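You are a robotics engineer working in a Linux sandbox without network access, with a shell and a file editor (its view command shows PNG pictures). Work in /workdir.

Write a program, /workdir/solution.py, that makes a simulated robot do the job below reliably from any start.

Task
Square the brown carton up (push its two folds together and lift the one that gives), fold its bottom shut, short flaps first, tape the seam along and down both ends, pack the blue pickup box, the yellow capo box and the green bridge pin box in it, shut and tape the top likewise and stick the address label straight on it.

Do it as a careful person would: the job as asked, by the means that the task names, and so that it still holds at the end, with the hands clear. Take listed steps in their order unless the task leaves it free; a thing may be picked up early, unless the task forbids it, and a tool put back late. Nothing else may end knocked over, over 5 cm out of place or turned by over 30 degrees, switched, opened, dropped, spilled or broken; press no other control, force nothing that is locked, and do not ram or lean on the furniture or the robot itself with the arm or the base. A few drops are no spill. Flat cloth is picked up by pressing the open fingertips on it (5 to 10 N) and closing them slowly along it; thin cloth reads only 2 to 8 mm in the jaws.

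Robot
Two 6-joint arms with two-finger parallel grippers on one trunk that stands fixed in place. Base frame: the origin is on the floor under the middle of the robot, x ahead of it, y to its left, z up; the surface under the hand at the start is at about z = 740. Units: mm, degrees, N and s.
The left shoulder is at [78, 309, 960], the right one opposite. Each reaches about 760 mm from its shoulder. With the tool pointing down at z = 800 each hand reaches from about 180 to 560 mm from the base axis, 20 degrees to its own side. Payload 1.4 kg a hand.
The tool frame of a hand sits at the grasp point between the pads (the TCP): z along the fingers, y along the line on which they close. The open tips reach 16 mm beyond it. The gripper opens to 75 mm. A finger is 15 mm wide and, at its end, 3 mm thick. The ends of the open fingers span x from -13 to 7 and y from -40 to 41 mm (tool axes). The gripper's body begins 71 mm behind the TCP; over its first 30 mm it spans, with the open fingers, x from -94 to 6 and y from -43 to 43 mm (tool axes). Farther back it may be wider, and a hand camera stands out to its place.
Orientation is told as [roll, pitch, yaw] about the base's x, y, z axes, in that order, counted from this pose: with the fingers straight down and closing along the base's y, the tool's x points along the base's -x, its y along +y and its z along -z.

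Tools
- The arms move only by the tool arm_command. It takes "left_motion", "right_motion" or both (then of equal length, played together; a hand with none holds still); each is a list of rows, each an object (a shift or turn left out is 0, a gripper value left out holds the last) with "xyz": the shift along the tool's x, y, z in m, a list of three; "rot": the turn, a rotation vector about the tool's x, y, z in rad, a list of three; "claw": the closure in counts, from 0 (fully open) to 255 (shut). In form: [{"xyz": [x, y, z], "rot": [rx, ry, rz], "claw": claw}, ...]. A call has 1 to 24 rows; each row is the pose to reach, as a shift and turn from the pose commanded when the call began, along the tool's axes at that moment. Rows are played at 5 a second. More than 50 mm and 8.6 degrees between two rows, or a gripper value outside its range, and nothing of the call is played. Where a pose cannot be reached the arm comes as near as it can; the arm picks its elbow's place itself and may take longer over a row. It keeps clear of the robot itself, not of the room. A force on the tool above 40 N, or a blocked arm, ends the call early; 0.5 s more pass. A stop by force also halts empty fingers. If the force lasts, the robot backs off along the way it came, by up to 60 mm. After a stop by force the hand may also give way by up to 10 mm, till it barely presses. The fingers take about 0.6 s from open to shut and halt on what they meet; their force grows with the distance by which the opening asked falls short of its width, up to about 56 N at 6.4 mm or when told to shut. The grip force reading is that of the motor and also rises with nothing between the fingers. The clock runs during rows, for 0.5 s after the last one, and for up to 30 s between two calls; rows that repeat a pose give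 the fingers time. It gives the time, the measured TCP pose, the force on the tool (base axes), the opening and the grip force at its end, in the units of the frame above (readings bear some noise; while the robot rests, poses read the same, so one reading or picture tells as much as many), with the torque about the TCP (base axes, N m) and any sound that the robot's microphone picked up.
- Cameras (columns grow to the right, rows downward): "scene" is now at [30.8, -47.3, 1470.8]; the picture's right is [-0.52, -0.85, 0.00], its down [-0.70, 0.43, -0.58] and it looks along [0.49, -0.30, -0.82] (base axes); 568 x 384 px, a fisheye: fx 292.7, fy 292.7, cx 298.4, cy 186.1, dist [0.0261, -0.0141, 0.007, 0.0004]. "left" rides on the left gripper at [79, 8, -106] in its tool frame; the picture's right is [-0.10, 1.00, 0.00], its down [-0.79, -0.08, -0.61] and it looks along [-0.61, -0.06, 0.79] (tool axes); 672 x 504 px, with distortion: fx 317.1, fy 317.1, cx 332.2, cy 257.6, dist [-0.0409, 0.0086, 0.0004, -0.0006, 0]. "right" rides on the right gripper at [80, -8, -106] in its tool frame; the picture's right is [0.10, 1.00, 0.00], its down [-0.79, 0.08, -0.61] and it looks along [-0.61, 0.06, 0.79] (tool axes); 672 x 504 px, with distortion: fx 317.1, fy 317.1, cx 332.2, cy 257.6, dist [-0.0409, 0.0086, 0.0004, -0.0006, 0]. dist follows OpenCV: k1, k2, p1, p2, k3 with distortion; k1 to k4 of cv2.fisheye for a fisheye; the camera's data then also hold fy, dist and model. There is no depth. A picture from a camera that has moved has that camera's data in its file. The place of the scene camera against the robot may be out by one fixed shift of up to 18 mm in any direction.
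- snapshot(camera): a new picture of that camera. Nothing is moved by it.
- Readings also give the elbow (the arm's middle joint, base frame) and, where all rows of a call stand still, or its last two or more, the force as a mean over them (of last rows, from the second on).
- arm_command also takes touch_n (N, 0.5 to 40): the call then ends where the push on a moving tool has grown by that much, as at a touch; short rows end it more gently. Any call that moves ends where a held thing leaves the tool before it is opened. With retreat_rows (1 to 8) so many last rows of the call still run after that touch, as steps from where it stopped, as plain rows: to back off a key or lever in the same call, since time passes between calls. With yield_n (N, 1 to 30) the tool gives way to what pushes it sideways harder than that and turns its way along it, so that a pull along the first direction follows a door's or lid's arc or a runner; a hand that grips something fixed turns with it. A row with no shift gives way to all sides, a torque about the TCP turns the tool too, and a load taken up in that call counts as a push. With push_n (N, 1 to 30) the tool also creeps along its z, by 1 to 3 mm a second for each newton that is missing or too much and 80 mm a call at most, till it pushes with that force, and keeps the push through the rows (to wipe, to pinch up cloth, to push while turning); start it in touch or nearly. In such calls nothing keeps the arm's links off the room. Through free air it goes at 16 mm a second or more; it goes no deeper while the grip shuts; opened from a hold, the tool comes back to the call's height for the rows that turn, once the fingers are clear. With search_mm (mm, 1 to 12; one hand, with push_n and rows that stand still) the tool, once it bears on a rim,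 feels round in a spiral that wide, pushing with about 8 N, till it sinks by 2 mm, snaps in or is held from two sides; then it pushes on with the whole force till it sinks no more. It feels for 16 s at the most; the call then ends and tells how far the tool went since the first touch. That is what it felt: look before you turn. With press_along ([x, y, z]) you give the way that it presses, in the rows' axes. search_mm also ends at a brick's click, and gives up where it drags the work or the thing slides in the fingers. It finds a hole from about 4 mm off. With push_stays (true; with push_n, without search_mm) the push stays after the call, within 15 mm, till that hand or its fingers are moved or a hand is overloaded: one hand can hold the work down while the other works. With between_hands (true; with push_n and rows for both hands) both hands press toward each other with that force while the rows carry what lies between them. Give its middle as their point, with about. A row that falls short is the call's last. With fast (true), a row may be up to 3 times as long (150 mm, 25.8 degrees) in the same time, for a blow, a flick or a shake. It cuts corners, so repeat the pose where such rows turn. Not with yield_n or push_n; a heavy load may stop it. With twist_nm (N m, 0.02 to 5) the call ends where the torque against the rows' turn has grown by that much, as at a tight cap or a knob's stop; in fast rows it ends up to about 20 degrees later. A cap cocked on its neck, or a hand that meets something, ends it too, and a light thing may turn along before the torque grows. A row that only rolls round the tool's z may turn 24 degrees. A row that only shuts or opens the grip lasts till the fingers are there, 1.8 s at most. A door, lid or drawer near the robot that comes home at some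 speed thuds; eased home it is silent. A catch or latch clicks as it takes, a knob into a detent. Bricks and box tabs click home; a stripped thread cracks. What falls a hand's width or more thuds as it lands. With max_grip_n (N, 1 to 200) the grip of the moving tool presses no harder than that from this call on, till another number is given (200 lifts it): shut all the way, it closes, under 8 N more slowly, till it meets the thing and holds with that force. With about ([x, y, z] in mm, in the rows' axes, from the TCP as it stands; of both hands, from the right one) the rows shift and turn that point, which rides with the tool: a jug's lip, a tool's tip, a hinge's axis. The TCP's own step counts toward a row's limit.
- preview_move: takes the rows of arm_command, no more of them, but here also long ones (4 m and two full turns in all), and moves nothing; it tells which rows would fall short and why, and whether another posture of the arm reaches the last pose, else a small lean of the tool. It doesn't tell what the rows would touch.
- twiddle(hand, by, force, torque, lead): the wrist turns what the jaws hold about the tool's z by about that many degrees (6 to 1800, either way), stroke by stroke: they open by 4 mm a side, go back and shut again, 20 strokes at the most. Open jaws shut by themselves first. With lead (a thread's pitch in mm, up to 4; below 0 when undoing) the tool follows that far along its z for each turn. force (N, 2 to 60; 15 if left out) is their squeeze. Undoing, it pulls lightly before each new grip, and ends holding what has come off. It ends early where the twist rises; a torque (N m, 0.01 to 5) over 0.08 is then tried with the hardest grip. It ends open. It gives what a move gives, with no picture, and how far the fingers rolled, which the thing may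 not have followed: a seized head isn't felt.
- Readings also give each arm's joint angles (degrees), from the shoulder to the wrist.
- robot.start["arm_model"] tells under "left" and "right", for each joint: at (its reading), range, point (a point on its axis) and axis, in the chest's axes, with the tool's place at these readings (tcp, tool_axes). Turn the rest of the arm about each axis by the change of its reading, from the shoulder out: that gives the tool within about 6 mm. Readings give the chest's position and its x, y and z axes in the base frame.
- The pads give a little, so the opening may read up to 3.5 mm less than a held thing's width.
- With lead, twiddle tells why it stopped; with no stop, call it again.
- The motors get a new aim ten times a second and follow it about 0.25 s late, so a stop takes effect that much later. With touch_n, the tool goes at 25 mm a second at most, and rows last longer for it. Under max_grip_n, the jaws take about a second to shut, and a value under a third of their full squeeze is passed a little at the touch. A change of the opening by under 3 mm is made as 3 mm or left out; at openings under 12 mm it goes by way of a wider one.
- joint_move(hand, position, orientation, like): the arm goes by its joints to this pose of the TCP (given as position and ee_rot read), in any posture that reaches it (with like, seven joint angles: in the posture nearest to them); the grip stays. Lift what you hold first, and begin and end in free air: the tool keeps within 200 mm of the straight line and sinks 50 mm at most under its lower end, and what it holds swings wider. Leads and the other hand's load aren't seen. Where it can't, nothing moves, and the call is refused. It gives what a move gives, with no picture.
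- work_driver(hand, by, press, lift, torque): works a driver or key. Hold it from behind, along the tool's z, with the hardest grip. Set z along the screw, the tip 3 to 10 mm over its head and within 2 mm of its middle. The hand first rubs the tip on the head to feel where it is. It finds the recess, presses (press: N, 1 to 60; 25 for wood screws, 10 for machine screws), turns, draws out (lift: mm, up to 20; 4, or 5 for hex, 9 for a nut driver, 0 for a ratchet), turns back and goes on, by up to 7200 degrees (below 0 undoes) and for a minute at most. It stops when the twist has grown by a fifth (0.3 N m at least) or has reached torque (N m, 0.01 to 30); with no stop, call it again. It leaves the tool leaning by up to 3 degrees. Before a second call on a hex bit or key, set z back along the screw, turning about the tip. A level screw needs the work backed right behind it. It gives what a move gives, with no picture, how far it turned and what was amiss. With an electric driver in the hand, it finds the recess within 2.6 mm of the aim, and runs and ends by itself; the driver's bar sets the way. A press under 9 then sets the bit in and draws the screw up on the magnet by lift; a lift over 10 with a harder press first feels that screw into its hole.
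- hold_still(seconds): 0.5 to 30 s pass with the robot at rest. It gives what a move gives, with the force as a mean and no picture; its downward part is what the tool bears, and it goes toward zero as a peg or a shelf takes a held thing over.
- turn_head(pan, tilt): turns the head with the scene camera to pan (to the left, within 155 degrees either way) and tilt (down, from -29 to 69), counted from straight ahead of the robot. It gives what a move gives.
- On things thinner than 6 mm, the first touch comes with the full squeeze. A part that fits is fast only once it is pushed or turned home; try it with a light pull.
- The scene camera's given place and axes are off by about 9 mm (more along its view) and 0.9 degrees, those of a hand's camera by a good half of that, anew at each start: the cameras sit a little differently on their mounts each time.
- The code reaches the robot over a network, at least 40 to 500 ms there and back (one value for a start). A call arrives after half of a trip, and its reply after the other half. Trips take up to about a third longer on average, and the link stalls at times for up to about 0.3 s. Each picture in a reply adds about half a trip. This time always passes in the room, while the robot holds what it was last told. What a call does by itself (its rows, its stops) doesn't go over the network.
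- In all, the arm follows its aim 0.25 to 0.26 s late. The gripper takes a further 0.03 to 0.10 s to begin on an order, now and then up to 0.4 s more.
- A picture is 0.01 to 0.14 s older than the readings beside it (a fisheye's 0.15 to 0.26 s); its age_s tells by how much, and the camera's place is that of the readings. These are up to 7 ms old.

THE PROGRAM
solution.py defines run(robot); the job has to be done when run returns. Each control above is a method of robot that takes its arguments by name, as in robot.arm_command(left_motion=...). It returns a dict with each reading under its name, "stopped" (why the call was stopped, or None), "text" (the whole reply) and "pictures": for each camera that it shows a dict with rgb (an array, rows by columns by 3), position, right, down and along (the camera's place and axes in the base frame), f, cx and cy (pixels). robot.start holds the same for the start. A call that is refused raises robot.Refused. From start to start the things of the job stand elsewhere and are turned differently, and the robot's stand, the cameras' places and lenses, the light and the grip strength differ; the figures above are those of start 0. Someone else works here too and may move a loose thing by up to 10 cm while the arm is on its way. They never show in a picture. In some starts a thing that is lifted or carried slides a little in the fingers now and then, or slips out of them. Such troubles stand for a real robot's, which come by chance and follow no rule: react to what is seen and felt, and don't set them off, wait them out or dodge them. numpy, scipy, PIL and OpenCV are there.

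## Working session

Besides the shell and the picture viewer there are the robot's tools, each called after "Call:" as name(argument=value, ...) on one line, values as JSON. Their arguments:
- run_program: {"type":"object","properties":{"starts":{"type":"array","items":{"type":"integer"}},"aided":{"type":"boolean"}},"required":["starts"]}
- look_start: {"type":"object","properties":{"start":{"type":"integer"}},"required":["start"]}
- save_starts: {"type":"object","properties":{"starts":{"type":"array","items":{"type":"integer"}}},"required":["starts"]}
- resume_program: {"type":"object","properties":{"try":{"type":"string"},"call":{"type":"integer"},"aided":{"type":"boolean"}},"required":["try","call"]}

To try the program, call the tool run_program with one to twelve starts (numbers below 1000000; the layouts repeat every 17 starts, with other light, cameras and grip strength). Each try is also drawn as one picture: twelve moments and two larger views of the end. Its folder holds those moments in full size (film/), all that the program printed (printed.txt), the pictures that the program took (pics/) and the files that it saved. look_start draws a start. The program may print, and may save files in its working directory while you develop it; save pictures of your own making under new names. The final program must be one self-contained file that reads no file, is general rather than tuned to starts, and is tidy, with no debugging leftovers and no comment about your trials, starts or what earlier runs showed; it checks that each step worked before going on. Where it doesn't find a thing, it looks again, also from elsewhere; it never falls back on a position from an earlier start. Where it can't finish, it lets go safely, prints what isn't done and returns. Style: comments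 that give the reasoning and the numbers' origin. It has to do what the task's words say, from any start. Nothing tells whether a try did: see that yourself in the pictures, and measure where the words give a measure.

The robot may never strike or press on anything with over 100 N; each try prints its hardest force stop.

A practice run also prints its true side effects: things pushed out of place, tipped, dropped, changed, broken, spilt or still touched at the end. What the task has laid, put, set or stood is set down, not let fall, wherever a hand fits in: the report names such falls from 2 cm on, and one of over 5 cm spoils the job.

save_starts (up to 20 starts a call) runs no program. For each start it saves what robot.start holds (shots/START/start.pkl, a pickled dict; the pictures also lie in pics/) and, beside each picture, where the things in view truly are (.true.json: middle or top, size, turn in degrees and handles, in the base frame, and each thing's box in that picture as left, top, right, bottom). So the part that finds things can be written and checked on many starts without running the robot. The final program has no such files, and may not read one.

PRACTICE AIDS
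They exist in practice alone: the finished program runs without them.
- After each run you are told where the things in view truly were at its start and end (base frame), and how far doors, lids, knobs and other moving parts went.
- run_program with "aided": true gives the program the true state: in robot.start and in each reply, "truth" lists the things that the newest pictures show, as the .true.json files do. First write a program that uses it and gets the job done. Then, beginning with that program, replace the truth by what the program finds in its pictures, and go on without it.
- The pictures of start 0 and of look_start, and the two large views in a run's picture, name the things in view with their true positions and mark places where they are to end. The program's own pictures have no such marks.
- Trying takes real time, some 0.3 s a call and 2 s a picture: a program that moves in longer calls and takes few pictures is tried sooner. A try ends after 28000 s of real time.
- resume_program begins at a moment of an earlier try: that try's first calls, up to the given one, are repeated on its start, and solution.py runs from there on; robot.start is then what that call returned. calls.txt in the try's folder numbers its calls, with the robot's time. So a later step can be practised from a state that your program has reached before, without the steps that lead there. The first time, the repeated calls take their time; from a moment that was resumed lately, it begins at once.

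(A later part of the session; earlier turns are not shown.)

```bash
cd /workdir && cat src/g_tape.py
```

```text
# ------------------------------------------------------------------ taping

# Places on a strip, in mm from the middle of the seam: just short of the carton's edge, just round it, and the end.
TOP = LONG / 2 + CARD - 10
WALL = TOP + 10 + np.pi / 2 * ROLLER + 12
FOOT = WALL - 12 + LEG
LAST_LEAN = 46      # of the gun on its way down; below 41 degrees the blade bears on the wall, and cuts


def shut(carton):
    return carton.bent({(side, carton.upper_end): 90 for side in Carton.SIDES})


def fingertips(carton, s, w, above, force, lean, heading, roll):
    """The left hand's pose with its fingertips on the shut face, s mm along the seam and w mm behind it."""
    way = carton.way
    toward, tip = -rot_z(heading) @ way, carton.middle + s * way + w * np.cross(way, Z) + (FACE + above) * Z
    return touching(tip, -Z, leaning(toward, lean, -toward) @ rot_z(roll)).pushing(-force * Z, tip)


def shifted_gun(gun, by, degrees):
    """The lying gun, shifted, and turned about its middle."""
    R = rot_z(degrees) @ gun.R
    return Pose(gun.p + by + (gun.R - R) @ GUN_MIDDLE, R)


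def gun_offset(gun, goal):
    return goal.p + goal.R @ GUN_MIDDLE - gun.p - gun.R @ GUN_MIDDLE, wrap(yaw_of(goal.R) - yaw_of(gun.R))


def gun_apart(gun, goal):
    """How far the gun is from the goal, in mm; a degree counts as two."""
    shift, degrees = gun_offset(gun, goal)
    return max(np.linalg.norm(shift[:2]), 2 * abs(degrees))


def tape_shown(views, carton, others):
    """Which share of its right leg, of the seam and of its left leg shows tape; None for a part that is hidden.

    The tape has the hue of the bare card beside it, but twice its saturation; at 70 degrees from
    straight on, 1.25 times, and beyond that its sheen hides it.
    """
    shares = []
    for first, last in ((-WALL - 20, -WALL + 7), (-TOP, TOP + 1), (WALL - 6, WALL + 21)):
        roller, press = np.array([on_seam(carton, s) for s in np.arange(first, last, 5)]).transpose(1, 0, 2)
        spots = (roller + (ROLLER - 1) * press)[:, None] + np.array([-12, 0, 12, -50, 50])[:, None] * np.cross(carton.way, Z)
        shown, taped = np.zeros((2, len(spots)), bool)
        for view in views:
            seen, saturation = view.sees(spots, carton.blocks() + others), sample(view.colours[1].astype(np.float32), view.pixels(spots))
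            if seen[:, 3:].sum() > 3:
                taped |= seen[:, :3].all(1) & (saturation[:, :3].mean(1) > 1.14 * np.median(saturation[:, 3:][seen[:, 3:]]))
                shown |= taped | seen[:, :3].all(1) & (unit(spots.mean((0, 1)) - view.p) @ press[0] > cosd(68))
        shares.append(taped[shown].mean() if shown.sum() > 2 else None)
        DEV.note('      tape', shown.sum(), taped.sum())  #dev
    return shares


class Taper(Folder):
    """The steps with the tape gun."""

    def recheck_gun(self, views):
        gun = find_gun(views, self.carton.blocks(), self.gun)
        if not gun or np.linalg.norm(gun_offset(self.gun, gun)[0]) > 20:
            raise Trouble("the gun is not where it was")
        self.gun = gun
        DEV.watched(self, 'gun')  #dev

    def at_handle(self, gun, up=0.0):
        """The right hand's pose for taking the gun, with the camera toward its head: only so can the wrist stand it up."""
        return wielding(gun_in_tool(SLANT), gun.p + up * Z, gun.R)

    def gun_room(self, gun):
        return min(self.right.room(self.at_handle(gun, up)) for up in (0, 80))

    def gun_spot(self):
        """A place for the gun that is out of the carton's way, and at which the wrist can turn round to take it."""
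        upright = self.carton.folded(90).placed(0, 0, 0, UPRIGHT)
        cartons = [self.carton, self.spot_for_long_flaps(upright, ["gun"]), self.spot_for_tape(upright, ["gun"])]
        near, spots = self.things(["gun"]) + [carton.wall(side) for carton in cartons for side in carton.SIDES], []
        for dx, dy in itertools.product(range(-180, 91, 30), range(-150, 61, 30)):
            turned = (shifted_gun(self.gun, np.array([dx, dy, 0]), degrees) for degrees in range(0, 100, 3))
            spots += itertools.islice((gun for gun in turned if self.gun_room(gun) > (3 if dx == dy == 0 and gun_apart(gun, self.gun) < 1 else 8)), 1)

        def cost(gun):
            return (gun_apart(self.gun, gun) / 300 + max(0, 50 - room_between(gun_blocks(gun), near)) / 30 +
                    max(0, 10 - room_between(gun_blocks(gun), self.neighbours())) / 8 +
                    max(0, self.front + 75 - (gun.p + gun.R @ GUN_MIDDLE)[0]) / 10)
        if not spots:
            raise Unreachable("no way to take the gun")
        DEV.note('dry', 'gun spot', gun_offset(self.gun, min(spots, key=cost)), round(min(map(cost, spots)), 2))  #dev
        return min(spots, key=cost)

    def shift_gun(self, goal):
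        """Drags the gun over the table by its handle, with the camera toward the robot."""
        body, arm = self.body, self.right

        def grasp(t, up, along, pitch):
            shift, degrees = gun_offset(self.gun, goal)
            gun = shifted_gun(self.gun, t * shift * [1, 1, 0], t * degrees)
            return Pose(gun.p + gun.R @ [along, *HANDLE[1:]] + up * Z, gun.R @ rpy(0, pitch, 0))

        shape, free = self.shape(arm, 50), self.around(without=["gun"])
        beside = [Obstacles(gun_blocks(gun)[1:]) for gun in (self.gun, goal)]
        how = best_of([((-200 - how[0]) / 150 + abs(how[1] + 15) / 100, shape,
                        [(grasp(t, up, *how), around) for t in (0, 1) for up in (0, 60) for around in (free, beside[t])], how)
                       for how in itertools.product((-200, -215, -235), (0, -8, -15, -25, -35))], "drag the gun")
        self.approach(lambda: {arm: grasp(0, 60, *how)}, {arm: 50}, self.recheck_gun)
        body.move({arm: grasp(0, 0, *how)}, speed=50)
        self.seize(arm, "gun", 16, 27)
        body.move({arm: [grasp(t, 0, *how).pushing(2 * Z) for t in np.linspace(0, 1, 6)] + [grasp(1, 0, *how)]}, speed=50, spin=20)
        body.settle(arm, within=3)
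        body.grip({arm: 50})
        body.move({arm: grasp(1, 60, *how)}, speed=80)
        self.gun = goal

    def hold_gun(self, held):
        self.held, arm = held, self.right
        arm.load, arm.weight, arm.weight_at = gun_balls(held), GUN_WEIGHT, held.p + held.R @ GUN_MIDDLE

    def recheck_hold(self):
        self.hold_gun(find_gun_in_hand(self.body.look("right"), self.right.pose, self.held) or self.held)

    def take_gun(self):
        body, arm = self.body, self.right
        self.approach(lambda: {arm: self.at_handle(self.gun, 70)}, {arm: 60}, self.recheck_gun)
        body.move({arm: self.at_handle(self.gun)}, speed=50)
        body.settle(arm, within=2)
        self.seize(arm, "gun", 16, 27)
        self.hold_gun(gun_in_tool(SLANT))
        DEV.in_hand(self, 'taken')  #dev
        body.move({arm: [self.at_handle(self.gun, up) for up in (0, 80)]}, speed=60)

    def put_gun_down(self):
        body, arm = self.body, self.right
        self.recheck_hold()
        self.travel({arm: wielding(self.held, self.gun.p + 70 * Z, self.gun.R)}, exact=False)
        self.recheck_hold()
        grasp = wielding(self.held, self.gun.p, self.gun.R)
        body.move({arm: grasp.shifted(40 * Z)}, speed=60)
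        body.settle(arm, within=2)
        DEV.in_hand(self, 'back')  #dev
        body.move({arm: [grasp.shifted(8 * Z)]}, speed=50)
        body.move({arm: [grasp, grasp.pushing(-arm.weight * Z, grasp.p + grasp.R @ arm.weight_at)]}, speed=15)
        arm.load, arm.weight, self.held = None, 0.0, None
        body.move({arm: grasp})
        body.grip({arm: 55})
        body.move({arm: grasp.shifted(70 * Z)}, speed=80)

    def taping(self, carton, things):
        """The ease of the hardest part of a strip, and how the left hand steadies the carton for its last leg."""
        held, carton = gun_in_tool(SLANT), shut(carton)
        gun, hand, free = Shape(self.right, 22, gun_balls(held)), Shape(self.left, 0), Obstacles(things)
        way = [rolling(carton, held, *step) for step in (
            (TOP, LAST_LEAN, 0), (WALL, LAST_LEAN, 6), (FOOT + 5, LAST_LEAN, 5), (FOOT + 5, 33, 5), (FOOT + 5, 44, 0, 8),
            (-FOOT, -5, 0, 50), (-FOOT, -5, 6), (-TOP, 0, 7), (TOP, 35, 7))]
        way = [pose.pushing(GUN_WEIGHT * Z, pose.p + pose.R @ (held.p + held.R @ GUN_MIDDLE)) for pose in way]
        own = ease(gun, [(pose, free) for pose in way], -1)
        if own <= -1:
            return own, None
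        behind = Obstacles(things + carton.blocks(), (gun, *way[:3]))
        found, how = easiest([(abs(how[0] - 50) / 300 + how[1] / 200 + how[2] / 100 + abs(how[3] + 30) / 300 + abs(how[4]) / 600, hand,
                               [(fingertips(carton, *how[:2], above, force, *how[2:]), behind) for above, force in ((0, 13), (30, 0))], how)
                              for how in itertools.product((50, 85), (45, 58, 66), (46, 54, 62, 75), (-40, -55, -70), (0, -45, -90))])
        return min(own, found), how

    def spot_for_tape(self, carton, without=()):
        def hardship(there):
            key = (*np.round(there.middle / [1, 1, 30]), round(yaw_of(there.R)))
            if key not in self.eases:
                self.eases[key] = self.taping(there, [self.leaflet])[0]
            return 1.5 * max(0, 0.8 - self.eases[key])
        return self.spot(carton, *FOR_TAPE, hardship, without)

    def hold_shut(self):
        """Presses both long flaps down with the left hand, a fingertip on each; the jaws close as they sink.

        The leaning hand would slide back along the seam; a seventh of the force, pushed along it, stops that.
        """
        body, arm = self.body, self.left

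        def straddle(above, force, lean):
            return fingertips(self.carton, 60, 0, above, force, lean, 0, 0).pushing(-force / 7 * self.carton.way)

        shape, free = self.shape(arm, 40), self.around(shut(self.carton))
        beside = self.around(shut(self.carton), other=(self.shape(self.right), rolling(self.carton, self.held, -10, 0, 7)))
        lean = best_of([(lean / 100, shape, [(straddle(70, 0, lean), free), (straddle(0, 14, lean), beside)], lean)
                        for lean in (34, 38, 42, 46, 52, 60)], "hold the flaps shut", -1.5)
        self.approach(lambda: {arm: straddle(75, 0, lean)}, {arm: OPEN})
        for above, force, width in ((42, 0, OPEN), (25, 5, 62), (13, 8, 44), (3, 12, 28), (0, 14, 18)):
            body.move({arm: straddle(above, force, lean)}, speed=30, widths={arm: width})
        DEV.watched(self, 'shut', arm)  #dev
        if abs(arm.pose.p[2] - arm.goal.p[2]) > 18:
            raise Trouble("the long flaps don't go down together")
        self.expected, self.carton = self.carton, shut(self.carton)

    def lay_strip(self, brace):
        """Lays one strip: up the right end, along the seam and down the left end.

        The tape sticks under 4 N or more. On an edge that push would throw the soft arm off its way,
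        so the roller goes round the edges just clear of them. Tells for each part if the tape was heard to come off the roll.
        """
        body, left, right = self.body, self.left, self.right
        aside, marks = Pose([330, 380, 1080], rpy(0, -30, 10)), [len(body.heard)]

        def gun(*step):
            return rolling(self.carton, self.held, *step)

        def roll(*steps, speed=30):
            """Goes through (s, lean, force, gap) steps; the left hand bears a third of the push against an end."""
            paths = {right: right.line([gun(*step) for step in steps], speed)}
            against = [hold.pushing(-row.force * [1, 1, 0] / 3) for row in paths[right]]
            if hold.force.any() and any(np.linalg.norm(pose.force - left.goal.force) > 0.9 for pose in against):
                paths[left] = against
            body.play(paths)
            DEV.rolled(self, steps[-1])  #dev

        def beyond(s):
            """How far the roller is from where it should be."""
            return right.pose.p + right.pose.R @ self.held.p - on_seam(self.carton, s)[0]

        def feel(s, lean):
            """Rests the roller on a face, too lightly to stick, and so learns where that face is."""
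            self.recheck_hold()
            body.settle(right)
            for _ in range(5):
                roll((s, lean, 0), (s, lean, 2), speed=15)
                press = on_seam(self.carton, s)[1]
                farther = beyond(s) @ press
                self.carton = self.carton.moved(self.carton.middle + farther * press, self.carton.R)
                if abs(farther) < 3:
                    return
            raise Trouble("the roller does not find the carton")

        def round_edge(first, last):
            """Goes from one (s, lean, gap) to the other."""
            roll((*first[:2], 0, 0), *[(s, lean, 0, gap) for s, lean, gap in np.linspace(first, last, 5)])

        def let_go():
            body.move({left: [Pose(left.pose.p, left.goal.R), Pose(left.pose.p + 45 * unit(Z - left.goal.R[:, 2]), left.goal.R)]}, speed=60)

        self.travel({right: gun(-FOOT, -5, 0, 50)}, exact=False)
        self.recheck_hold()
        DEV.in_hand(self, 'upright')  #dev
        self.hold_shut()
        hold = left.goal
        body.move({right: gun(-FOOT, -5, 0, 10)}, speed=60)
        feel(-FOOT, -5)
        roll((-FOOT, -5, 6), (-WALL, -5, 6))
        round_edge((-WALL, -5, 6), (-TOP, 0, 12))     # at this end the flaps may gape a little
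        marks.append(len(body.heard))
        feel(-TOP, 0)
        roll((-TOP, 0, 7), (-10, 0, 7))
        # Half of the strip holds the flaps. The left hand makes room, and comes back behind the gun.
        let_go()
        self.travel({left: aside}, {left: 0}, exact=False)
        hold = left.goal
        self.recheck_hold()
        roll((TOP, 35, 7))
        marks.append(len(body.heard))
        roll((TOP, 35, 2), (TOP, LAST_LEAN, 0, 5))
        feel(TOP, LAST_LEAN)
        self.travel({left: fingertips(self.carton, *brace[:2], 30, 0, *brace[2:])})
        body.move({left: [fingertips(self.carton, *brace[:2], 0, force, *brace[2:]) for force in (0, 14)]}, speed=25)
        hold = left.goal
        round_edge((TOP, LAST_LEAN, 6), (WALL + 3, LAST_LEAN, 6))
        for _ in range(3):
            if beyond(WALL + 3)[2] > 4.5:       # it rests on the edge: the carton has crept along with it
                self.carton = self.carton.moved(self.carton.middle + 6 * self.carton.way, self.carton.R)
                roll((WALL - 6, LAST_LEAN, 0, 6), (WALL + 3, LAST_LEAN, 0, 6))
        feel(WALL + 3, LAST_LEAN)
        roll((WALL + 3, LAST_LEAN, 5), (FOOT + 5, LAST_LEAN, 5))
        roll((FOOT + 5, 33, 5))
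        roll((FOOT + 5, 44, 0), (FOOT + 5, 44, 0, 8))
        let_go()
        self.travel({left: aside}, exact=False)
        body.move({right: gun(FOOT, 30, 0, 35).shifted(90 * Z)}, speed=80)
        self.expected = None
        return ["rip" in body.heard[first:last] for first, last in zip(marks, [*marks[1:], None])]

    def tape(self):
        found, brace = self.taping(self.carton, self.things(["gun"]))
        DEV.note('choose brace', round(found, 2), brace)  #dev
        if found < -1:
            raise Unreachable("no way to tape the carton")
        self.take_gun()
        heard = self.lay_strip(brace)
        self.put_gun_down()
        views, carton = self.watch(), self.carton
        end = carton.middle - LONG / 2 * carton.way
        views += self.look_from(self.right, [end - far * carton.way + [back, 0, up] for far, back, up in
                                             ((230, -40, 150), (200, -100, 160), (180, -160, 170), (160, -200, 200))], end)
        shares = [sound if share is None else share for share, sound in zip(tape_shown(views, shut(carton), self.things()), heard)]
        DEV.note('tape', np.round(shares, 2).tolist(), heard, collections.Counter(self.body.heard))  #dev
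        if min(shares) > 0.7 and min(carton.flaps[side, carton.upper_end] for side in ("front", "back")) > 58:     # a loose one is at 45
            self.taped.add(carton.upper_end)
            self.carton = shut(carton)
```

```bash
cd /workdir && cat src/a_core.py
```

```text
import collections
import contextlib
import functools
import itertools
import pickle  #dev
import re

import cv2
import numpy as np
from scipy.optimize import least_squares
from scipy.spatial.distance import cdist
from scipy.spatial.transform import Rotation

X, Y, Z = np.eye(3)
NONE = np.zeros(3)
TABLE = 740.0


class Trouble(Exception):
    """A step did not come off, and going on would do harm."""


class Unreachable(Trouble):
    """No posture of the arm can do a step from where the things are."""


# ---------------------------------------------------------------- geometry

def unit(v):
    return np.asarray(v, float) / np.linalg.norm(v)


def cosd(a):
    return np.cos(np.radians(a))


def sind(a):
    return np.sin(np.radians(a))


def atan2d(y, x):
    return np.degrees(np.arctan2(y, x))


def wrap(a, period=360):
    return (a + period / 2) % period - period / 2


def rot_x(a):
    c, s = cosd(a), sind(a)
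    return np.array([[1, 0, 0], [0, c, -s], [0, s, c]])


def rot_y(a):
    c, s = cosd(a), sind(a)
    return np.array([[c, 0, s], [0, 1, 0], [-s, 0, c]])


def rot_z(a):
    c, s = cosd(a), sind(a)
    return np.array([[c, -s, 0], [s, c, 0], [0, 0, 1]])


def turn(vector):
    """The rotation about a vector by its length in degrees."""
    return cv2.Rodrigues(np.radians(np.asarray(vector, float)))[0]


def turn_of(R):
    return np.degrees(Rotation.from_matrix(R).as_rotvec())


def rpy(roll, pitch, yaw):
    """Tool axes for the robot's roll, pitch and yaw (all 0: fingers down)."""
    return rot_z(yaw) @ rot_y(pitch) @ rot_x(roll) @ np.diag([-1.0, 1.0, -1.0])


def axes(z, x):
    """Axes with this z, and with x as near the given one as can be."""
    z = unit(z)
    x = unit(x - z * (z @ x))
    return np.column_stack([x, np.cross(z, x), z])


def cross_matrix(v):
    return np.cross(np.eye(3), v[..., None, :])


# -------------------------------------------------------------------- arms

# Lengths in mm, from robot.start["arm_model"] and matched to the pose readings.
UPPER_ARM, FOREARM, WRIST_LINK = 264.0, np.array([245.0, 0, 60]), 74.0
WRIST_TO_TCP = np.array([44.0, 0, 166.3])           # in tool axes
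TOOL_IN_WRIST = np.array([[0, 0, 1.0], [0, 1, 0], [-1, 0, 0]])
JOINT_LOW = np.array([-148, -88, 20, -88, 2, -118.0])      # the elbow is straight at 14 degrees, and hard to steer there
JOINT_HIGH = np.array([173, 118, 175, 88, 178, 118.0])
STRETCH = 515.5     # from the shoulder to the wrist, with the elbow at 20 degrees
# The joints are springs (N m/rad: torque read over lag) with dry friction, which leaves
# each of them short of its aim by this many degrees.
JOINT_SPRING = np.array([80, 80, 80, 10, 10, 10.0])
JOINT_STICK = np.array([0.2, 0.62, 0.56, 0.42, 0.48, 0.36])
MOST_LEAD = 96.0    # an arm that stays about 113 mm short of its command counts as blocked; friction adds 10
TIP = 16.0          # the fingertips reach so far beyond the TCP
OPEN = 75.0


class Pose:
    """A place of the tool, with what it is to exert there: a force (N) and a moment (N m)."""

    def __init__(self, p, R, force=NONE, moment=NONE):
        self.p, self.R = np.array(p, float), R
        self.force, self.moment = np.array(force, float), np.array(moment, float)

    def shifted(self, by):
        return Pose(self.p + by, self.R, self.force, self.moment)

    def pushing(self, force, at=None):
        """The same place with one more force, which acts at the given point."""
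        lever = NONE if at is None else (at - self.p) / 1000
        return Pose(self.p, self.R, self.force + force, self.moment + np.cross(lever, force))

    def toward(self, other, t):
        R = self.R @ turn(t * turn_of(self.R.T @ other.R))
        return Pose(self.p + t * (other.p - self.p), R, self.force + t * (other.force - self.force),
                    self.moment + t * (other.moment - self.moment))

    def apart(self, other):
        return np.linalg.norm(other.p - self.p), np.linalg.norm(turn_of(self.R.T @ other.R))


def tip_at(point, R):
    return Pose(point - TIP * R[:, 2], R)


class Arm:
    """One arm: its geometry, its errors as calibrated, and what it was last told."""

    def __init__(self, name):
        self.name, self.side = name, 1 if name == "right" else -1
        self.base = np.array([60.0, -300 * self.side, 960])
        self.offset, self.shift = np.zeros(6), np.zeros(3)      # true = read + these
        self.camera = None                  # the hand camera's place and axes in the tool frame
        self.q = self.width = None          # joints and opening as read
        self.told = None                    # the commanded pose, from which the rows count
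        self.goal = None                    # where the tool is meant to be, truly
        self.heading, self.trim = np.zeros(6), np.zeros(6)
        self.load = None                    # balls (x, y, z, radius) round what the hand carries
        self.weight, self.weight_at = 0.0, NONE     # its weight (N), and where that acts, in the tool frame

    def chain(self, q):
        """Points on the six joint axes, the axes, and the tool's pose, for ideal joints."""
        R = rot_z(self.side * q[0])
        points, along = [self.base, self.base + 20 * R[:, 0]], [self.side * Z, R[:, 1]]
        for angle, link in ((q[1], UPPER_ARM * Z), (q[2] - 90, FOREARM), (q[3], WRIST_LINK * X)):
            R = R @ rot_y(angle)
            points.append(points[-1] + R @ link)
            along.append(R[:, 1])
        along[-1] = -self.side * R[:, 2]
        R = R @ rot_z(-self.side * (q[4] - 90))
        points.append(points[-1])
        along.append(self.side * R[:, 0])
        R = R @ rot_x(self.side * q[5]) @ TOOL_IN_WRIST
        return np.array(points), np.array(along), Pose(points[-1] + R @ WRIST_TO_TCP, R)

    def solve(self, p, R):
        """Ideal joints for a pose, elbow up. For each 4 mm that it is out of reach, the elbow is a degree past its limit."""
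        wrist = p - R @ WRIST_TO_TCP - self.base
        yaw = atan2d(wrist[1], wrist[0])
        M = rot_z(-yaw) @ R @ TOOL_IN_WRIST.T
        swing, dip = np.degrees(np.arcsin(np.clip(M[1, 0], -1, 1))), atan2d(-M[2, 0], M[0, 0])
        M = rot_z(-swing) @ rot_y(-dip) @ M
        out = np.hypot(wrist[0], wrist[1]) - 20 - WRIST_LINK * cosd(dip)
        up = wrist[2] + WRIST_LINK * sind(dip)
        span, rise = np.clip(np.hypot(out, up), 20, STRETCH), atan2d(up, out)
        shoulder = 90 - rise - np.degrees(np.arccos((UPPER_ARM ** 2 + span ** 2 - FOREARM @ FOREARM) / (2 * UPPER_ARM * span)))
        forearm = atan2d(FOREARM[2], FOREARM[0]) - atan2d(span * sind(rise) - UPPER_ARM * cosd(shoulder),
                                                          span * cosd(rise) - UPPER_ARM * sind(shoulder))
        return np.array([self.side * yaw, shoulder, forearm - shoulder + 90 - (np.hypot(out, up) - span) / 4, dip - forearm,
                         90 - self.side * swing, self.side * atan2d(M[2, 1], M[1, 1])])

    def pose_at(self, q):
        """The tool's true pose where the joints read q."""
        return self.chain(q + self.offset)[2].shifted(self.shift)

    def joints_for(self, pose):
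        """What the joints read when the tool is truly at this pose."""
        return self.solve(pose.p - self.shift, pose.R) - self.offset

    @property
    def pose(self):
        return self.pose_at(self.q)

    def jacobian(self, q):
        points, along, tool = self.chain(q)
        return np.hstack([np.cross(along, (tool.p - points) / 1000), along]).T

    def wind_up(self, pose, q):
        """How far the joints must be told beyond q for their springs to bear the load and exert the pose's push."""
        if self.weight:
            pose = pose.pushing(self.weight * Z, pose.p + pose.R @ self.weight_at)
        if not (pose.force.any() or pose.moment.any()):
            return np.zeros(6)
        jacobian = self.jacobian(q)
        wound = jacobian.T @ np.r_[pose.force, pose.moment] / JOINT_SPRING
        return np.degrees(wound) * min(1, MOST_LEAD / (1e-9 + 1000 * np.linalg.norm(jacobian[:3] @ wound)))

    def lead(self, pose):
        """How many millimetres the command for a pose lies beyond it."""
        q = self.joints_for(pose)
        return self.pose_at(q + self.wind_up(pose, q)).apart(pose)[0]

    def force_at(self, point):
        """The force that the tool exerts at a point, from how far the joints lag behind their command."""
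        idle = self.wind_up(self.pose, self.q)
        lag = self.solve(self.told.p, self.told.R) - self.q - JOINT_STICK * self.heading - self.trim - idle
        per_newton = np.column_stack([self.wind_up(self.pose.pushing(axis, point), self.q) - idle for axis in np.eye(3)])
        return np.linalg.lstsq(per_newton / JOINT_STICK[:, None], lag / JOINT_STICK, rcond=None)[0]

    def room(self, pose):
        """Degrees left to the nearest joint limit, at the pose and at the command for it; or millimetres to full stretch."""
        q = self.joints_for(pose)
        both = np.array([q, q + self.wind_up(pose, q)])
        reach = STRETCH * (1 - cosd((max(both[:, 2].min(), JOINT_LOW[2]) - 14) / 2) / cosd(3))
        return min((both - JOINT_LOW).min(), (JOINT_HIGH - both).min(), reach)

    def command_for(self, pose):
        """The pose to command so that the tool comes to this one, with its load and friction."""
        q = self.joints_for(pose)
        step = q - self.joints_for(self.goal)
        self.heading = np.clip(self.heading + step / 0.15, -1, 1)
        self.goal = pose
        q = q + self.wind_up(pose, q) + JOINT_STICK * self.heading + self.trim
        return self.chain(np.clip(q, JOINT_LOW + 0.3, JOINT_HIGH - 0.3))[2]

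    def line(self, poses, speed, spin=35.0):
        """Rows from the present goal straight through the poses, at so many mm and degrees a second."""
        rows, last = [], self.goal
        for pose in poses:
            mm, degrees = last.apart(pose)
            newtons = np.linalg.norm(pose.force - last.force)
            n = int(np.ceil(max(5 * mm / speed, 5 * degrees / spin, newtons / 2.5, 1e-6)))
            rows += [last.toward(pose, (i + 1) / n) for i in range(n)]
            last = pose
        return rows

    def swing(self, first, last, step=38.0, angle=7.0):
        """Rows from one pose to another with all joints turning evenly."""
        a, b = self.joints_for(first), self.joints_for(last)
        probe = [self.pose_at(a + (b - a) * t) for t in np.linspace(0, 1, 9)]
        gaps = np.array([p.apart(q) for p, q in zip(probe, probe[1:])]).max(0)
        n = int(np.ceil(8 * max(gaps[0] / step, gaps[1] / angle, 1e-6)))
        rows = []
        for t in np.arange(1, n + 1) / n:
            at, load = self.pose_at(a + (b - a) * t), first.toward(last, t)
            rows.append(Pose(at.p, at.R, load.force, load.moment))
        return rows


def claw(width):
    return int(np.clip(round(255 * (1 - width / OPEN)), 0, 255))


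class Body:
    """The robot, moved in true poses."""

    def __init__(self, robot):
        self.robot = robot
        self.left, self.right = self.arms = Arm("left"), Arm("right")
        self.head = (NONE, np.eye(3))       # the scene camera's error, in its own axes
        self.greys = {}                     # each camera's colour cast and brightness
        self.heard = []
        self.take(robot.start)
        self.start_afresh()
        self.adrift = False                 # whether the commanded poses are known only roughly

    def take(self, reply):
        self.reply = reply
        for arm in self.arms:
            read = Pose(reply[arm.name + "_position"], rpy(*reply[arm.name + "_ee_rot"]))
            arm.q, arm.width = arm.solve(read.p, read.R), reply[arm.name + "_grip_width"]
        for line in reply["text"].splitlines():
            if line.startswith("heard: "):
                self.heard += line[7:].split(", ")

    def start_afresh(self):
        """At the start and after any stop, both arms count their rows from where they are read."""
        self.adrift = True
        for arm in self.arms:
            arm.told, arm.goal = arm.chain(arm.q)[2], arm.pose
            arm.heading, arm.trim = np.zeros(6), np.zeros(6)

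    def pin_down(self):
        """Makes the commanded poses certain again by giving them outright; for hands in free air."""
        for arm in self.arms if self.adrift else ():
            position, angles = self.reply[arm.name + "_position"], self.reply[arm.name + "_ee_rot"]
            self.take(self.robot.joint_move(hand=arm.name, position=list(position), orientation=list(angles),
                                            like=list(self.reply[arm.name + "_joint angles"])))
            DEV.note('pinned', arm.name, arm.told.p - position, arm.chain(arm.q)[2].p - position)  #dev
            arm.told, arm.goal = Pose(position, rpy(*angles)), arm.pose
        self.adrift = False

    def play(self, paths, widths=None, **options):
        """Plays a list of poses for each arm, together."""
        for arm, path in paths.items():
            if min(arm.room(pose) for pose in path) < -2:
                DEV.note('dry', 'unreachable', [(i, len(path), p.p, arm.joints_for(p).round()) for i, p in enumerate(path) if arm.room(p) < -2][::3])  #dev
                raise Unreachable(f"the {arm.name} arm cannot reach")
        aims = [{arm: arm.command_for(path[min(i, len(path) - 1)]) for arm, path in paths.items()}
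                for i in range(max(map(len, paths.values())))]
        while aims:
            aims = self.send(aims, widths or {}, options)

    def send(self, aims, widths, options):
        """Makes one call toward the aims, which are poses to command, and returns those that are left."""
        rows = [{arm: arm.told for arm in aims[0]}]
        while aims and len(rows) <= 24:
            mm, degrees = np.max([rows[-1][arm].apart(aim) for arm, aim in aims[0].items()], 0)
            parts = int(max(mm / 48, degrees / 8.3)) + 1        # a row may be 50 mm and 8.6 degrees
            rows.append({arm: rows[-1][arm].toward(aim, 1 / parts) for arm, aim in aims[0].items()})
            aims = aims[parts == 1:]
        motions = {arm.name + "_motion": [{"xyz": (start.R.T @ (row[arm].p - start.p) / 1000).tolist(),
                                           "rot": np.radians(turn_of(start.R.T @ row[arm].R)).tolist(),
                                           **({"claw": claw(widths[arm])} if arm in widths else {})} for row in rows[1:]]
                   for arm, start in rows[0].items()}
        self.take(self.robot.arm_command(**motions, **options))
        stopped = self.reply["stopped"]
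        short = {hand: (int(row), float(mm), float(degrees)) for hand, row, mm, degrees in re.findall(
            r"(\w+) hand out of reach.*?\(row (\d+):.*?short by ([\d.]+) mm and ([\d.]+)", self.reply["text"])}
        last = min((row for row, *_ in short.values()), default=len(rows) - 1)     # a row that falls short ends the call
        for arm, pose in rows[last].items():
            before, (_, *lacking) = rows[last - 1][arm], short.get(arm.name, (0, 0, 0))
            arm.told = pose.toward(before, min(1, max(lacking / np.maximum(pose.apart(before), 1))))
        DEV.moved(self, rows[0])  #dev
        if stopped and "left the tool" in stopped and all(arm.load is None for arm in rows[0]):
            # A flap has slid from between the fingers, which does no harm.
            wanted, self.adrift = {arm: arm.told for arm in self.arms}, True
            for arm in self.arms:
                arm.told = arm.chain(arm.q)[2]
            return [wanted] + [{**wanted, **aim} for aim in aims]
        if stopped or short:
            told = [arm.told for arm in self.arms]
            self.start_afresh()
            if not stopped:
                self.left.told, self.right.told = told
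            raise Trouble(stopped or "an arm fell short")
        return aims

    def move(self, goals, speed=150.0, spin=35.0, widths=None, **options):
        """Moves arms in straight lines, each to a pose or through a list of them."""
        paths = {arm: arm.line(goal if isinstance(goal, list) else [goal], speed, spin)
                 for arm, goal in goals.items()}
        self.play(paths, widths, **options)

    def settle(self, *arms, within=1.2):
        """Takes out what the joints still lack of their goals; for tools that touch nothing."""
        for attempt in range(5):
            off = [arm for arm in arms if max(np.array(arm.pose.apart(arm.goal)) * [1, 2]) > within]
            if not off:
                break
            for arm in off if attempt else ():      # the first time, they may only be late
                error = arm.joints_for(arm.goal) - arm.q
                worth = abs(error) > 0.08
                # A joint that overshot has to cross its whole friction band first.
                arm.trim += worth * error * np.where(error * arm.heading > 0, 1.0, 0.4)
                arm.heading = np.where(worth, np.sign(error), arm.heading)
            self.play({arm: [arm.goal] * 2 for arm in off})

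    def grip(self, widths, **options):
        self.play({arm: [arm.goal] * 4 for arm in widths}, widths, **options)

    def look(self, camera):
        picture = self.robot.snapshot(camera=camera)
        DEV.looked(self, camera, picture)  #dev
        return View(picture["pictures"][camera], self, camera)
```

```bash
cd /workdir && cat src/c_plan.py src/d_gun.py src/e_bench.py
```

```text
# ------------------------------------------------------ keeping clear of things

class Block:
    """A box-shaped piece of the room."""

    def __init__(self, centre, R, size):
        self.p, self.R, self.half = np.array(centre, float), R, np.array(size, float) / 2

    def at(self, x=0.0, y=0.0, z=0.0):
        return self.p + self.R @ [x, y, z]

    def skin(self):
        """Its corners, and the middles of its edges and faces."""
        return self.p + (np.sign(BALL) * self.half) @ self.R.T


ROOM = [Block([600, 0, TABLE - 200], np.eye(3), [2000, 3000, 400]),     # the table's plane
        Block([20, 0, 790], np.eye(3), [254, 760, 204]),                # the deck that bears the arms
        Block([0, 0, 1000], np.eye(3), [90, 150, 1000])]                # the head's mast
DECK = ROOM[1]
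LENS = 20       # the radius of a hand's camera


def hand_shape(width):
    """Balls (x, y, z, radius) in the tool frame that stand for the fingers, palm, motor and camera."""
    balls = []
    for side in (1, -1):
        end, root = finger_points(width, side).reshape(2, 4, 3)
        for t in (0, 0.15, 0.33, 0.55, 0.78, 1):
            corners = end + t * (root - end)
            balls += [[*p, 0] for p in corners]
            if t > 0.3:
                balls += [[*(corners[0] + corners[2]) / 2, 0], [*(corners[1] + corners[3]) / 2, 0]]
    balls += [[x, y, -82, 14] for x in (-82, -44, -6) for y in (-33, 0, 33)]
    balls += [[-44, 0, z, 34] for z in (-115, -140)] + [[5, 0, -140, 10], [30, 0, -132, 10], [55, 0, -124, 10], [84, 0, -116, LENS]]
    return np.array(balls, float)


class Shape:
    """An arm with its hand at one opening and what it carries (balls in the tool frame)."""

    def __init__(self, arm, width, load=None):
        self.arm, self.balls = arm, hand_shape(width)
        # The fingertips may touch; farther back, more room is wanted, up to 12 mm.
        self.want = np.clip(0.2 * (TIP - self.balls[:, 2]) - 3, -3, 12)
        if load is not None:
            self.balls, self.want = np.vstack([self.balls, load]), np.r_[self.want, np.zeros(len(load))]
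        self.want = np.r_[self.want, [5] * 11]      # for the wrist and the forearm

    def spheres(self, pose, as_told=False):
        """Middles and radii of the balls of the hand, its load, the wrist and the forearm, and their room to the other arm.

        as_told gives them as the robot itself reckons them: at the commanded pose, and uncalibrated. It keeps
        its wrists and forearms 4 cm from the other arm. A true forearm is that much wider than its tube, too.
        """
        q = self.arm.joints_for(pose)
        if as_told:
            joints, along, pose = self.arm.chain(q + self.arm.wind_up(pose, q))
        else:
            joints, along, _ = self.arm.chain(q + self.arm.offset)
            joints = joints + self.arm.shift
        elbow, wrist, swivel = joints[2:5]
        back = -self.arm.side * along[4]        # the side on which the swivel's motor stands out
        tube = turn(atan2d(FOREARM[2], FOREARM[0]) * along[3]) @ unit(wrist - elbow)
        limb = np.array([[*swivel, 36], [*swivel + 45 * back, 36], [*swivel + 72 * back, 38], [*wrist, 40],
                         [*(wrist + swivel) / 2 + 25 * back, 36], [*wrist - 45 * tube, 35],
                         *([*wrist - mm * tube, 35] for mm in (90, 135, 180, 225)), [*elbow, 44]])
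        return (np.vstack([pose.p + self.balls[:, :3] @ pose.R.T, limb[:, :3]]), np.r_[self.balls[:, 3], limb[:, 3]],
                np.repeat((-np.inf, 40, 40) if as_told else (6, 6, 48), (len(self.balls), 6, 5)))


class Obstacles:
    """Blocks to keep clear of, and the other arm: its shape, followed by one or more poses."""

    def __init__(self, blocks, other=None):
        self.p, self.R, self.half = stacked(ROOM + list(blocks))
        self.other = other and {told: [np.concatenate(part) for part in zip(*(other[0].spheres(pose, told) for pose in other[1:]))]
                                for told in (False, True)}

    def gaps(self, points, which=slice(None)):
        """How far each point is from each block (the table comes first); below 0 within."""
        out = abs((points - self.p[which, None]) @ self.R[which]) - self.half[which, None]
        return np.linalg.norm(np.maximum(out, 0), axis=2) + np.minimum(out.max(2), 0)

    def spare(self, shape, pose):
        """Millimetres of room beyond what is wanted, where it is least."""
        def to_other(points, radii, room, as_told):
            if not self.other:
                return np.inf
            middles, sizes, its_room = self.other[as_told]
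            return (cdist(points, middles) - sizes - np.maximum(room[:, None], its_room)).min(1) - radii

        true, told = shape.spheres(pose), shape.spheres(pose, True)
        gap = np.minimum(self.gaps(true[0]).min(0) - true[1], to_other(*true, False)) - shape.want
        # The robot itself keeps its commanded poses off its deck, the camera by a wider margin. As it
        # breaks off a move that comes nearer, a lack of that room counts threefold.
        deck = (self.gaps(told[0], slice(1, 2))[0] - told[1] - np.where(told[1] == LENS, 28, 13)).min()
        return min(gap.min(), deck, 3 * deck, np.min(to_other(*told, True)))


def room_between(some, others):
    """The least distance between two sets of blocks, as far as their skin points tell."""
    return min(Obstacles(a).gaps(np.vstack([block.skin() for block in b]), slice(len(ROOM), None)).min()
               for a, b in ((some, others), (others, some)))


def ease(shape, stations, at_least=-np.inf):
    """How well an arm does at (pose, obstacles) stations: below 0 it can't, and 1 is ample."""
    worst = 1.0
    for pose, obstacles in stations:
        room = shape.arm.room(pose)
        worst = min(worst, room / 12, room / 2)
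        if worst > at_least:
            # Since the fingertips touch, 3 mm to spare is the most that a working pose can have.
            worst = min(worst, obstacles.spare(shape, pose) / 6 + 0.6)
        if worst <= at_least:
            break
    return worst


def easiest(options):
    """Of (cost, shape, stations, answer) options, the one whose ease less its cost is greatest: its ease and answer."""
    score, best = -np.inf, (-np.inf, None)
    for cost, shape, stations, answer in sorted(options, key=lambda option: option[0]):
        if 1 - cost <= score:
            break
        found = ease(shape, stations, score + cost)
        if found - cost > score:
            score, best = found - cost, (found, answer)
            DEV.best = shape, stations, answer  #dev
    return best


def best_of(options, what, least=-0.5):
    found, answer = easiest(options)
    DEV.chose(what, found, 0)  #dev
    if found < least:
        raise Unreachable(f"no way to {what}")
    return answer


def route(shape, obstacles, first, last):
    """Rows for a free way between two poses: the shortest clear one over up to two stops."""
    arm, chance = shape.arm, np.random.default_rng(0)
    a, b = arm.joints_for(first), arm.joints_for(last)
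    ends = [min(obstacles.spare(shape, pose), 14) - 1 for pose in (first, last)]

    def stop(end, t, wide):
        """A posture near one end, or on the way, and higher up."""
        pose = arm.pose_at(a + t * (b - a)) if end is None else end
        lift = chance.uniform(0, 1.5) * Z - chance.uniform(0, 1) * pose.R[:, 2] + chance.normal(0, 0.3, 3)
        q = arm.joints_for(pose.shifted(wide * lift))
        return np.clip(q + chance.normal(0, wide / 25, 6), JOINT_LOW + 8, JOINT_HIGH - 8)

    ways = [[a, b]]
    for wide in np.repeat([50, 90, 140, 200], 25):
        ways += [[a, stop(None, chance.uniform(0.2, 0.8), wide), b], [a, stop(first, 0, wide), stop(last, 1, wide), b]]
    ways.sort(key=lambda way: np.linalg.norm(np.diff(way, axis=0) * [2, 2, 2, 1, 1, 0.5], axis=1).sum())
    best = (-np.inf, None)
    for way in ways:
        poses = [first] + [Pose(at.p, at.R, last.force, last.moment) for at in map(arm.pose_at, way[1:-1])] + [last]
        rows, worst = [row for p, q in zip(poses, poses[1:]) for row in arm.swing(p, q)], 0.0
        for row in rows[len(rows) // 2:] + rows[:len(rows) // 2]:
            # Near its ends a way can't have more room than they have.
            want = min(14, *(end + (0.15 - min(end, 0) / 60) * np.linalg.norm(row.p - pose.p)
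                             for end, pose in zip(ends, (first, last))))
            worst = min(worst, obstacles.spare(shape, row) - want)
            if worst <= best[0]:
                break
        if worst > best[0]:
            best = (worst, rows)
        if worst == 0:
            break
    DEV.note('route', arm.name, round(best[0], 1), len(best[1]), np.round(ends), [round(obstacles.spare(shape, r)) for r in best[1]] if min(ends) < -6 else '')  #dev
    if best[0] < -22:
        raise Trouble(f"no free way for the {arm.name} arm")
    return best[1]


# ---------------------------------------------------------------- the tape gun
# Its axes: the origin in the middle of the roller, x from the handle toward the head, y toward the
# blade, z along the roller to the open side, which is up where it lies.

ROLLER = 12.0
ROLL, ROLL_RADIUS = np.array([-102.5, 60.3, 0]), 52.5
HANDLE = np.array([-182.0, 32, -5])
SLANT = 10.0
GUN_WEIGHT, GUN_MIDDLE = 4.2, np.array([-120.0, 45, 0])
GUN_BALLS = np.array([[*ROLL[:2] + 28 * np.array([cosd(a), sind(a)]), 0, 28] for a in range(0, 360, 45)] +
                     [[-x, 32, 0, 15] for x in (160, 190, 250, 285)] + [[-45, 22, z, 14] for z in (-16, 14)] +
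                     [[0, 0, z, 9] for z in (-18, 16)])


def gun_in_tool(slant):
    """The gun's pose in the frame of the tool that holds it, the camera toward its head."""
    R = (rot_z(180) @ rpy(0, slant, 0)).T
    return Pose(-R @ HANDLE, R)


def wielding(held, roller, R):
    """The tool's pose for a pose of the gun."""
    tool = R @ held.R.T
    return Pose(roller - tool @ held.p, tool)


def gun_axes(way, lean):
    """The gun upright on its way, the blade behind, the handle leaning ahead."""
    x, y = -sind(lean) * way - cosd(lean) * Z, -cosd(lean) * way + sind(lean) * Z
    return np.column_stack([x, y, np.cross(x, y)])


def on_seam(carton, s):
    """The roller's middle, and the way that it presses, s mm along the tape from the middle of the seam."""
    way = carton.way
    flat, arc = LONG / 2 + CARD, np.pi / 2 * ROLLER
    bend = np.sign(s) * np.clip(90 * (abs(s) - flat) / arc, 0, 90)
    out = cosd(bend) * Z + sind(bend) * way
    return carton.middle + np.clip(s, -flat, flat) * way + (FACE - max(0, abs(s) - flat - arc)) * Z + ROLLER * out, -out


def rolling(carton, held, s, lean, force, gap=0.0):
    """The right hand's pose with the roller s mm along the tape."""
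    roller, press = on_seam(carton, s)
    return wielding(held, roller - gap * press, gun_axes(carton.way, lean)).pushing(force * press, roller)


def gun_balls(held):
    return np.column_stack([held.p + GUN_BALLS[:, :3] @ held.R.T, GUN_BALLS[:, 3]])


def gun_blocks(gun):
    """Blocks round the handle, the roll and the head of the lying gun."""
    return [Block(gun.p + gun.R @ [x, y, 1], gun.R @ rot_z(angle), size) for x, y, angle, size in (
        (-231, 32, 0, [126, 30, 40]), (-111, 65, 0, [88, 88, 58]), (-41, 15, -25, [115, 40, 58]))]


# ------------------------------------------------------- the robot at its bench

STATION = 816.0     # from the station's left border to its right one


def stowed(arm):
    """A pose beside the trunk, from which the arm hides nothing of the table."""
    return Pose([90, -560 * arm.side, 950], rpy(0, 0, -120 if arm.side > 0 else 85))


def lookout(arm):
    """A pose from which a hand's camera sees the carton from its side, and the head's camera sees past the arm."""
    sight = ((200, -460, 1070), (430, -260, 930), -20) if arm.side > 0 else ((200, 220, 1120), (430, -160, 880), -60)
    return aimed(*sight, arm)


def leaning(toward, by, camera):
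    """Tool axes with the fingers leaning from straight down, and the camera on the given side."""
    return axes(sind(by) * unit(toward) - cosd(by) * Z, np.asarray(camera, float))


def touching(spot, inward, R):
    """The pose at which the foremost edge of the shut fingertips meets a face at this spot."""
    return tip_at(spot - (abs(inward @ R[:, :2]) @ [7.5, 3]) * inward, R)


def poking(spot, way, R, width=0):
    """The pose at which the fingertips' foremost corner, going this way, is at the spot."""
    return tip_at(spot - R[:, :2] @ (np.sign(way @ R[:, :2]) * [7.5, 3 + width / 2]), R)


class Bench:
    """What is known of the things on the table, the looks that keep it true, and moves that keep clear of them."""

    def __init__(self, robot):
        self.body = Body(robot)
        self.left, self.right = self.body.arms
        self.carton = self.expected = None      # as last seen, and as the step under way is to leave it
        self.taped = set()                      # its ends that are
        self.boxes, self.packed = {}, {}        # the boxes on the table; those in the carton, in its axes
        self.gun = self.gun_home = self.held = None     # held: the gun's pose in the right hand, while it is there
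        self.label = self.stuck = None          # the label on its feeder, and on the carton
        self.smoothed = False
        self.feeder = self.leaflet = None
        self.eases = {}                         # how well the carton can be taped at the places tried so far
        self.front = self.border = None         # x of the table's edge, y of the station's left border

    def other(self, arm):
        return self.left if arm is self.right else self.right

    def shape(self, arm, width=None):
        return Shape(arm, arm.width if width is None else width, arm.load)

    def things(self, without=()):
        """Blocks for all that stands in the station, other than the carton and what is in it."""
        named = {**self.boxes, "feeder": self.feeder, "leaflet": self.leaflet, "label": self.label and round_label(self.label)}
        blocks = [block for name, block in named.items() if block and name not in without]
        return blocks + (gun_blocks(self.gun) if self.gun and not self.held and "gun" not in without else [])

    def neighbours(self):
        """Blocks for the stations on both sides: low things from just beyond the borders, and leaflets like ours."""
        sides = ((self.border, 1), (self.border - STATION, -1))
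        return ([Block([self.front + 300, y + 230 * out, TABLE + 25], np.eye(3), [600, 400, 50]) for y, out in sides] +
                [Block([self.leaflet.p[0], y + 280 * out, self.leaflet.p[2]], rot_z(-90) @ rot_x(-27), [500, 60, 297]) for y, out in sides])

    def around(self, carton=None, without=(), other=None):
        """The obstacles: the things, the carton (as it is, or as given) and maybe another arm."""
        return Obstacles(self.things(without) + self.neighbours() + (carton or self.carton).blocks(without), other)

    # ---------------------------------------------------------------- moving

    def travel(self, goals, widths=None, exact=True):
        """Takes arms by free ways to their goals, one after the other."""
        for arm, goal in goals.items():
            other = self.other(arm)
            shape = self.shape(arm, max((widths or {}).get(arm, 0), arm.width))
            for refuge, idle in ((lookout, other in list(goals)[1:]), (stowed, max(other.goal.apart(lookout(other))) < 3)):
                if idle and Obstacles([], (self.shape(other), other.goal)).spare(shape, goal) < (-3 if refuge is lookout else 25):
                    self.travel({other: refuge(other)}, exact=False)
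            if max(arm.goal.apart(goal)) > 3 or widths:
                arm.trim = np.zeros(6)
                rows = route(shape, self.around(other=(self.shape(other), other.goal)), arm.goal, goal)
                self.body.play({arm: rows + rows[-1:]}, widths)
        if exact:
            self.body.settle(*goals)

    def approach(self, poses, widths, recheck=None):
        """Brings hands just short of a thing, looks whether it is still there, and corrects them by what is seen.

        poses is a function that gives each hand's pose from what is known at the time.
        """
        self.travel(poses(), widths, exact=False)
        (recheck or self.recheck_carton)(self.glance(*poses()))
        self.body.move(poses(), speed=60)
        self.body.settle(*poses())

    def seize(self, arm, what, least, most, **options):
        """Shuts the jaws, and makes sure by their opening that the thing is between them."""
        self.body.grip({arm: 0}, **options)
        if arm.width > most:
            self.body.grip({arm: 0})
        DEV.note('seize', what, arm.width, self.body.reply[arm.name + '_grip_force'])  #dev
        if not least <= arm.width <= most:
            raise Trouble(f"the {arm.name} hand has no proper hold of the {what}")

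    # ---------------------------------------------------------------- looking

    def glance(self, *arms):
        return [self.body.look(name) for name in ("scene", *(arm.name for arm in arms))]

    def look_from(self, arm, eyes, target):
        """A list with a picture of the target from the first of the eyes that the hand's camera gets to, or an empty one."""
        other = self.other(arm)
        shape, around = self.shape(arm), self.around(other=(self.shape(other), other.goal))
        for eye, roll in itertools.product(eyes, (0, 30, -30, 60, -60)):
            pose = aimed(eye, target, roll, arm)
            if arm.room(pose) > 6 and around.spare(shape, pose) > 20:
                self.travel({arm: pose}, exact=False)
                return [self.body.look(arm.name)]
        return []

    def survey(self):
        """Calibrates the arms and cameras, and finds everything."""
        body = self.body
        body.take(body.robot.turn_head(pan=-15, tilt=55))
        body.play({arm: arm.swing(arm.goal, stowed(arm)) for arm in body.arms})
        views = [body.look("scene")]
        for arm in body.arms:
            for sight in SURVEY[arm.name]:
                pose = aimed(*sight, arm)
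                body.play({arm: arm.swing(arm.goal, pose) + [pose]})
                views.append(body.look(arm.name))
            body.play({arm: arm.swing(arm.goal, stowed(arm))})
        spots = calibrate(body, views)
        self.carton = Carton([400, -150, TABLE + CARD], rot_z(-90), 2)
        self.update(views, guess=True)
        # The pictures alone leave the height of it all open by some millimetres; the table settles it.
        heights = [box.p[2] - box.half[2] for box in self.boxes.values()] + [self.carton.lowest - 1]
        error = (np.median(heights) - TABLE) * Z
        body.head = (body.head[0] - error @ views[0].given.R, body.head[1])
        for arm in body.arms:
            arm.shift = arm.shift - error
            arm.goal = arm.pose
        for view in views:
            view.p = view.p - error
        self.update(views)
        self.leaflet = find_leaflet(spots - error, views)
        self.front, self.border = find_station(views, self.things())
        DEV.surveyed(self, error)  #dev

    def update(self, views, guess=False):
        """Finds all things anew. Those that don't show are taken to be where they were. Tells if the carton showed."""
        carton = find_carton(views, [like for like in (self.carton, self.expected) if like], self.taped, self.things(), guess)
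        self.carton, self.expected = carton or self.carton, None if carton else self.expected
        walls = self.carton.blocks()
        for name in BOXES:
            if name not in self.packed:
                box = find_box(views, name, walls + self.things([name]), self.boxes.get(name))
                self.boxes.update({name: box} if box else {})
        self.gun = find_gun(views, walls + self.things(["gun"]), self.gun) or self.gun
        self.gun_home = self.gun_home or self.gun
        if 1 in self.taped:
            self.stuck = find_stuck_label(views, self.carton, self.things()) or self.stuck
        if not self.stuck:
            self.label = find_label(views, walls + self.things(["feeder", "label"]), self.label) or self.label
            self.feeder = self.label and feeder_under(self.label)
        return bool(carton)

    def watch(self, thoroughly=False):
        """Steps back and looks at the station from three sides; if that won't do, from more."""
        self.travel({arm: lookout(arm) for arm in self.body.arms}, exact=False)
        self.body.pin_down()
        views = self.glance(*self.body.arms)
        if thoroughly or not (self.update(views) and self.gun and self.label and len({*self.boxes, *self.packed}) == len(BOXES)):
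            for arm, eyes, target in ((self.left, ((330, 160, 1130), (280, 200, 1130)), (500, 20, 760)),
                                      (self.right, ((350, -480, 1120), (300, -450, 1130)), (480, -440, 760))):
                views += self.look_from(arm, eyes, target)
                self.travel({arm: lookout(arm)}, exact=False)
            if not self.update(views):
                raise Trouble("the carton is not to be seen")
            if not self.gun:
                raise Trouble("the tape gun is not to be seen")
        DEV.watched(self, 'watch')  #dev
        return views

    def recheck_carton(self, views, strict=True):
        """Corrects the carton's place by pictures from close by."""
        hand = self.right.pose
        carried = gun_blocks(Pose(hand.p + hand.R @ self.held.p, hand.R @ self.held.R)) if self.held else []
        carton, share = fit_carton(views, self.carton, self.taped, self.things() + carried, 6)
        shift = np.linalg.norm(carton.middle - self.carton.middle)
        DEV.note('recheck', round(share, 2), carton.middle - self.carton.middle)  #dev
        if share > SURE - 0.1 and shift < 22:
            self.carton = carton
        elif strict:
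            raise Trouble("the carton is not where it was")
        DEV.watched(self, 'close')  #dev

    def spot(self, carton, ys, yaws, hardship=lambda carton: 0, without=()):
        """A free place for the standing carton, near to where the arms work best.

        ys and yaws give that place at 350, 410 and 470 mm from the robot.
        """
        things, places = self.things(["leaflet", *without]), []
        for x, shift, twist in itertools.product(range(345, 500, 12), range(-45, 61, 15), (0, -4, 4, -8, 8)):
            y, yaw = (np.interp(x, (350, 410, 470), values) for values in (ys, yaws))
            places.append((abs(x - 415) / 150 + max(0, 362 - x) / 20 + abs(shift) / 70 + abs(twist) / 20, x, y + shift, yaw + twist))
        best = (np.inf, None)
        for cost, *place in sorted(places):
            if cost < best[0]:
                there = carton.placed(*place)
                cost += max(0, self.front - 5 - min(there.wall(side).skin()[:, 0].min() for side in there.SIDES)) / 12
            if cost < best[0]:
                cost += max(0, 14 - room_between(there.blocks(), [self.leaflet])) / 5 + max(0, 40 - room_between(there.blocks(), things)) / 35
            if cost < best[0]:
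                best = min(best, (cost + hardship(there), there), key=lambda found: found[0])
        DEV.note('dry spot', round(best[0], 2), brief(best[1], False))  #dev
        return best[1]
```

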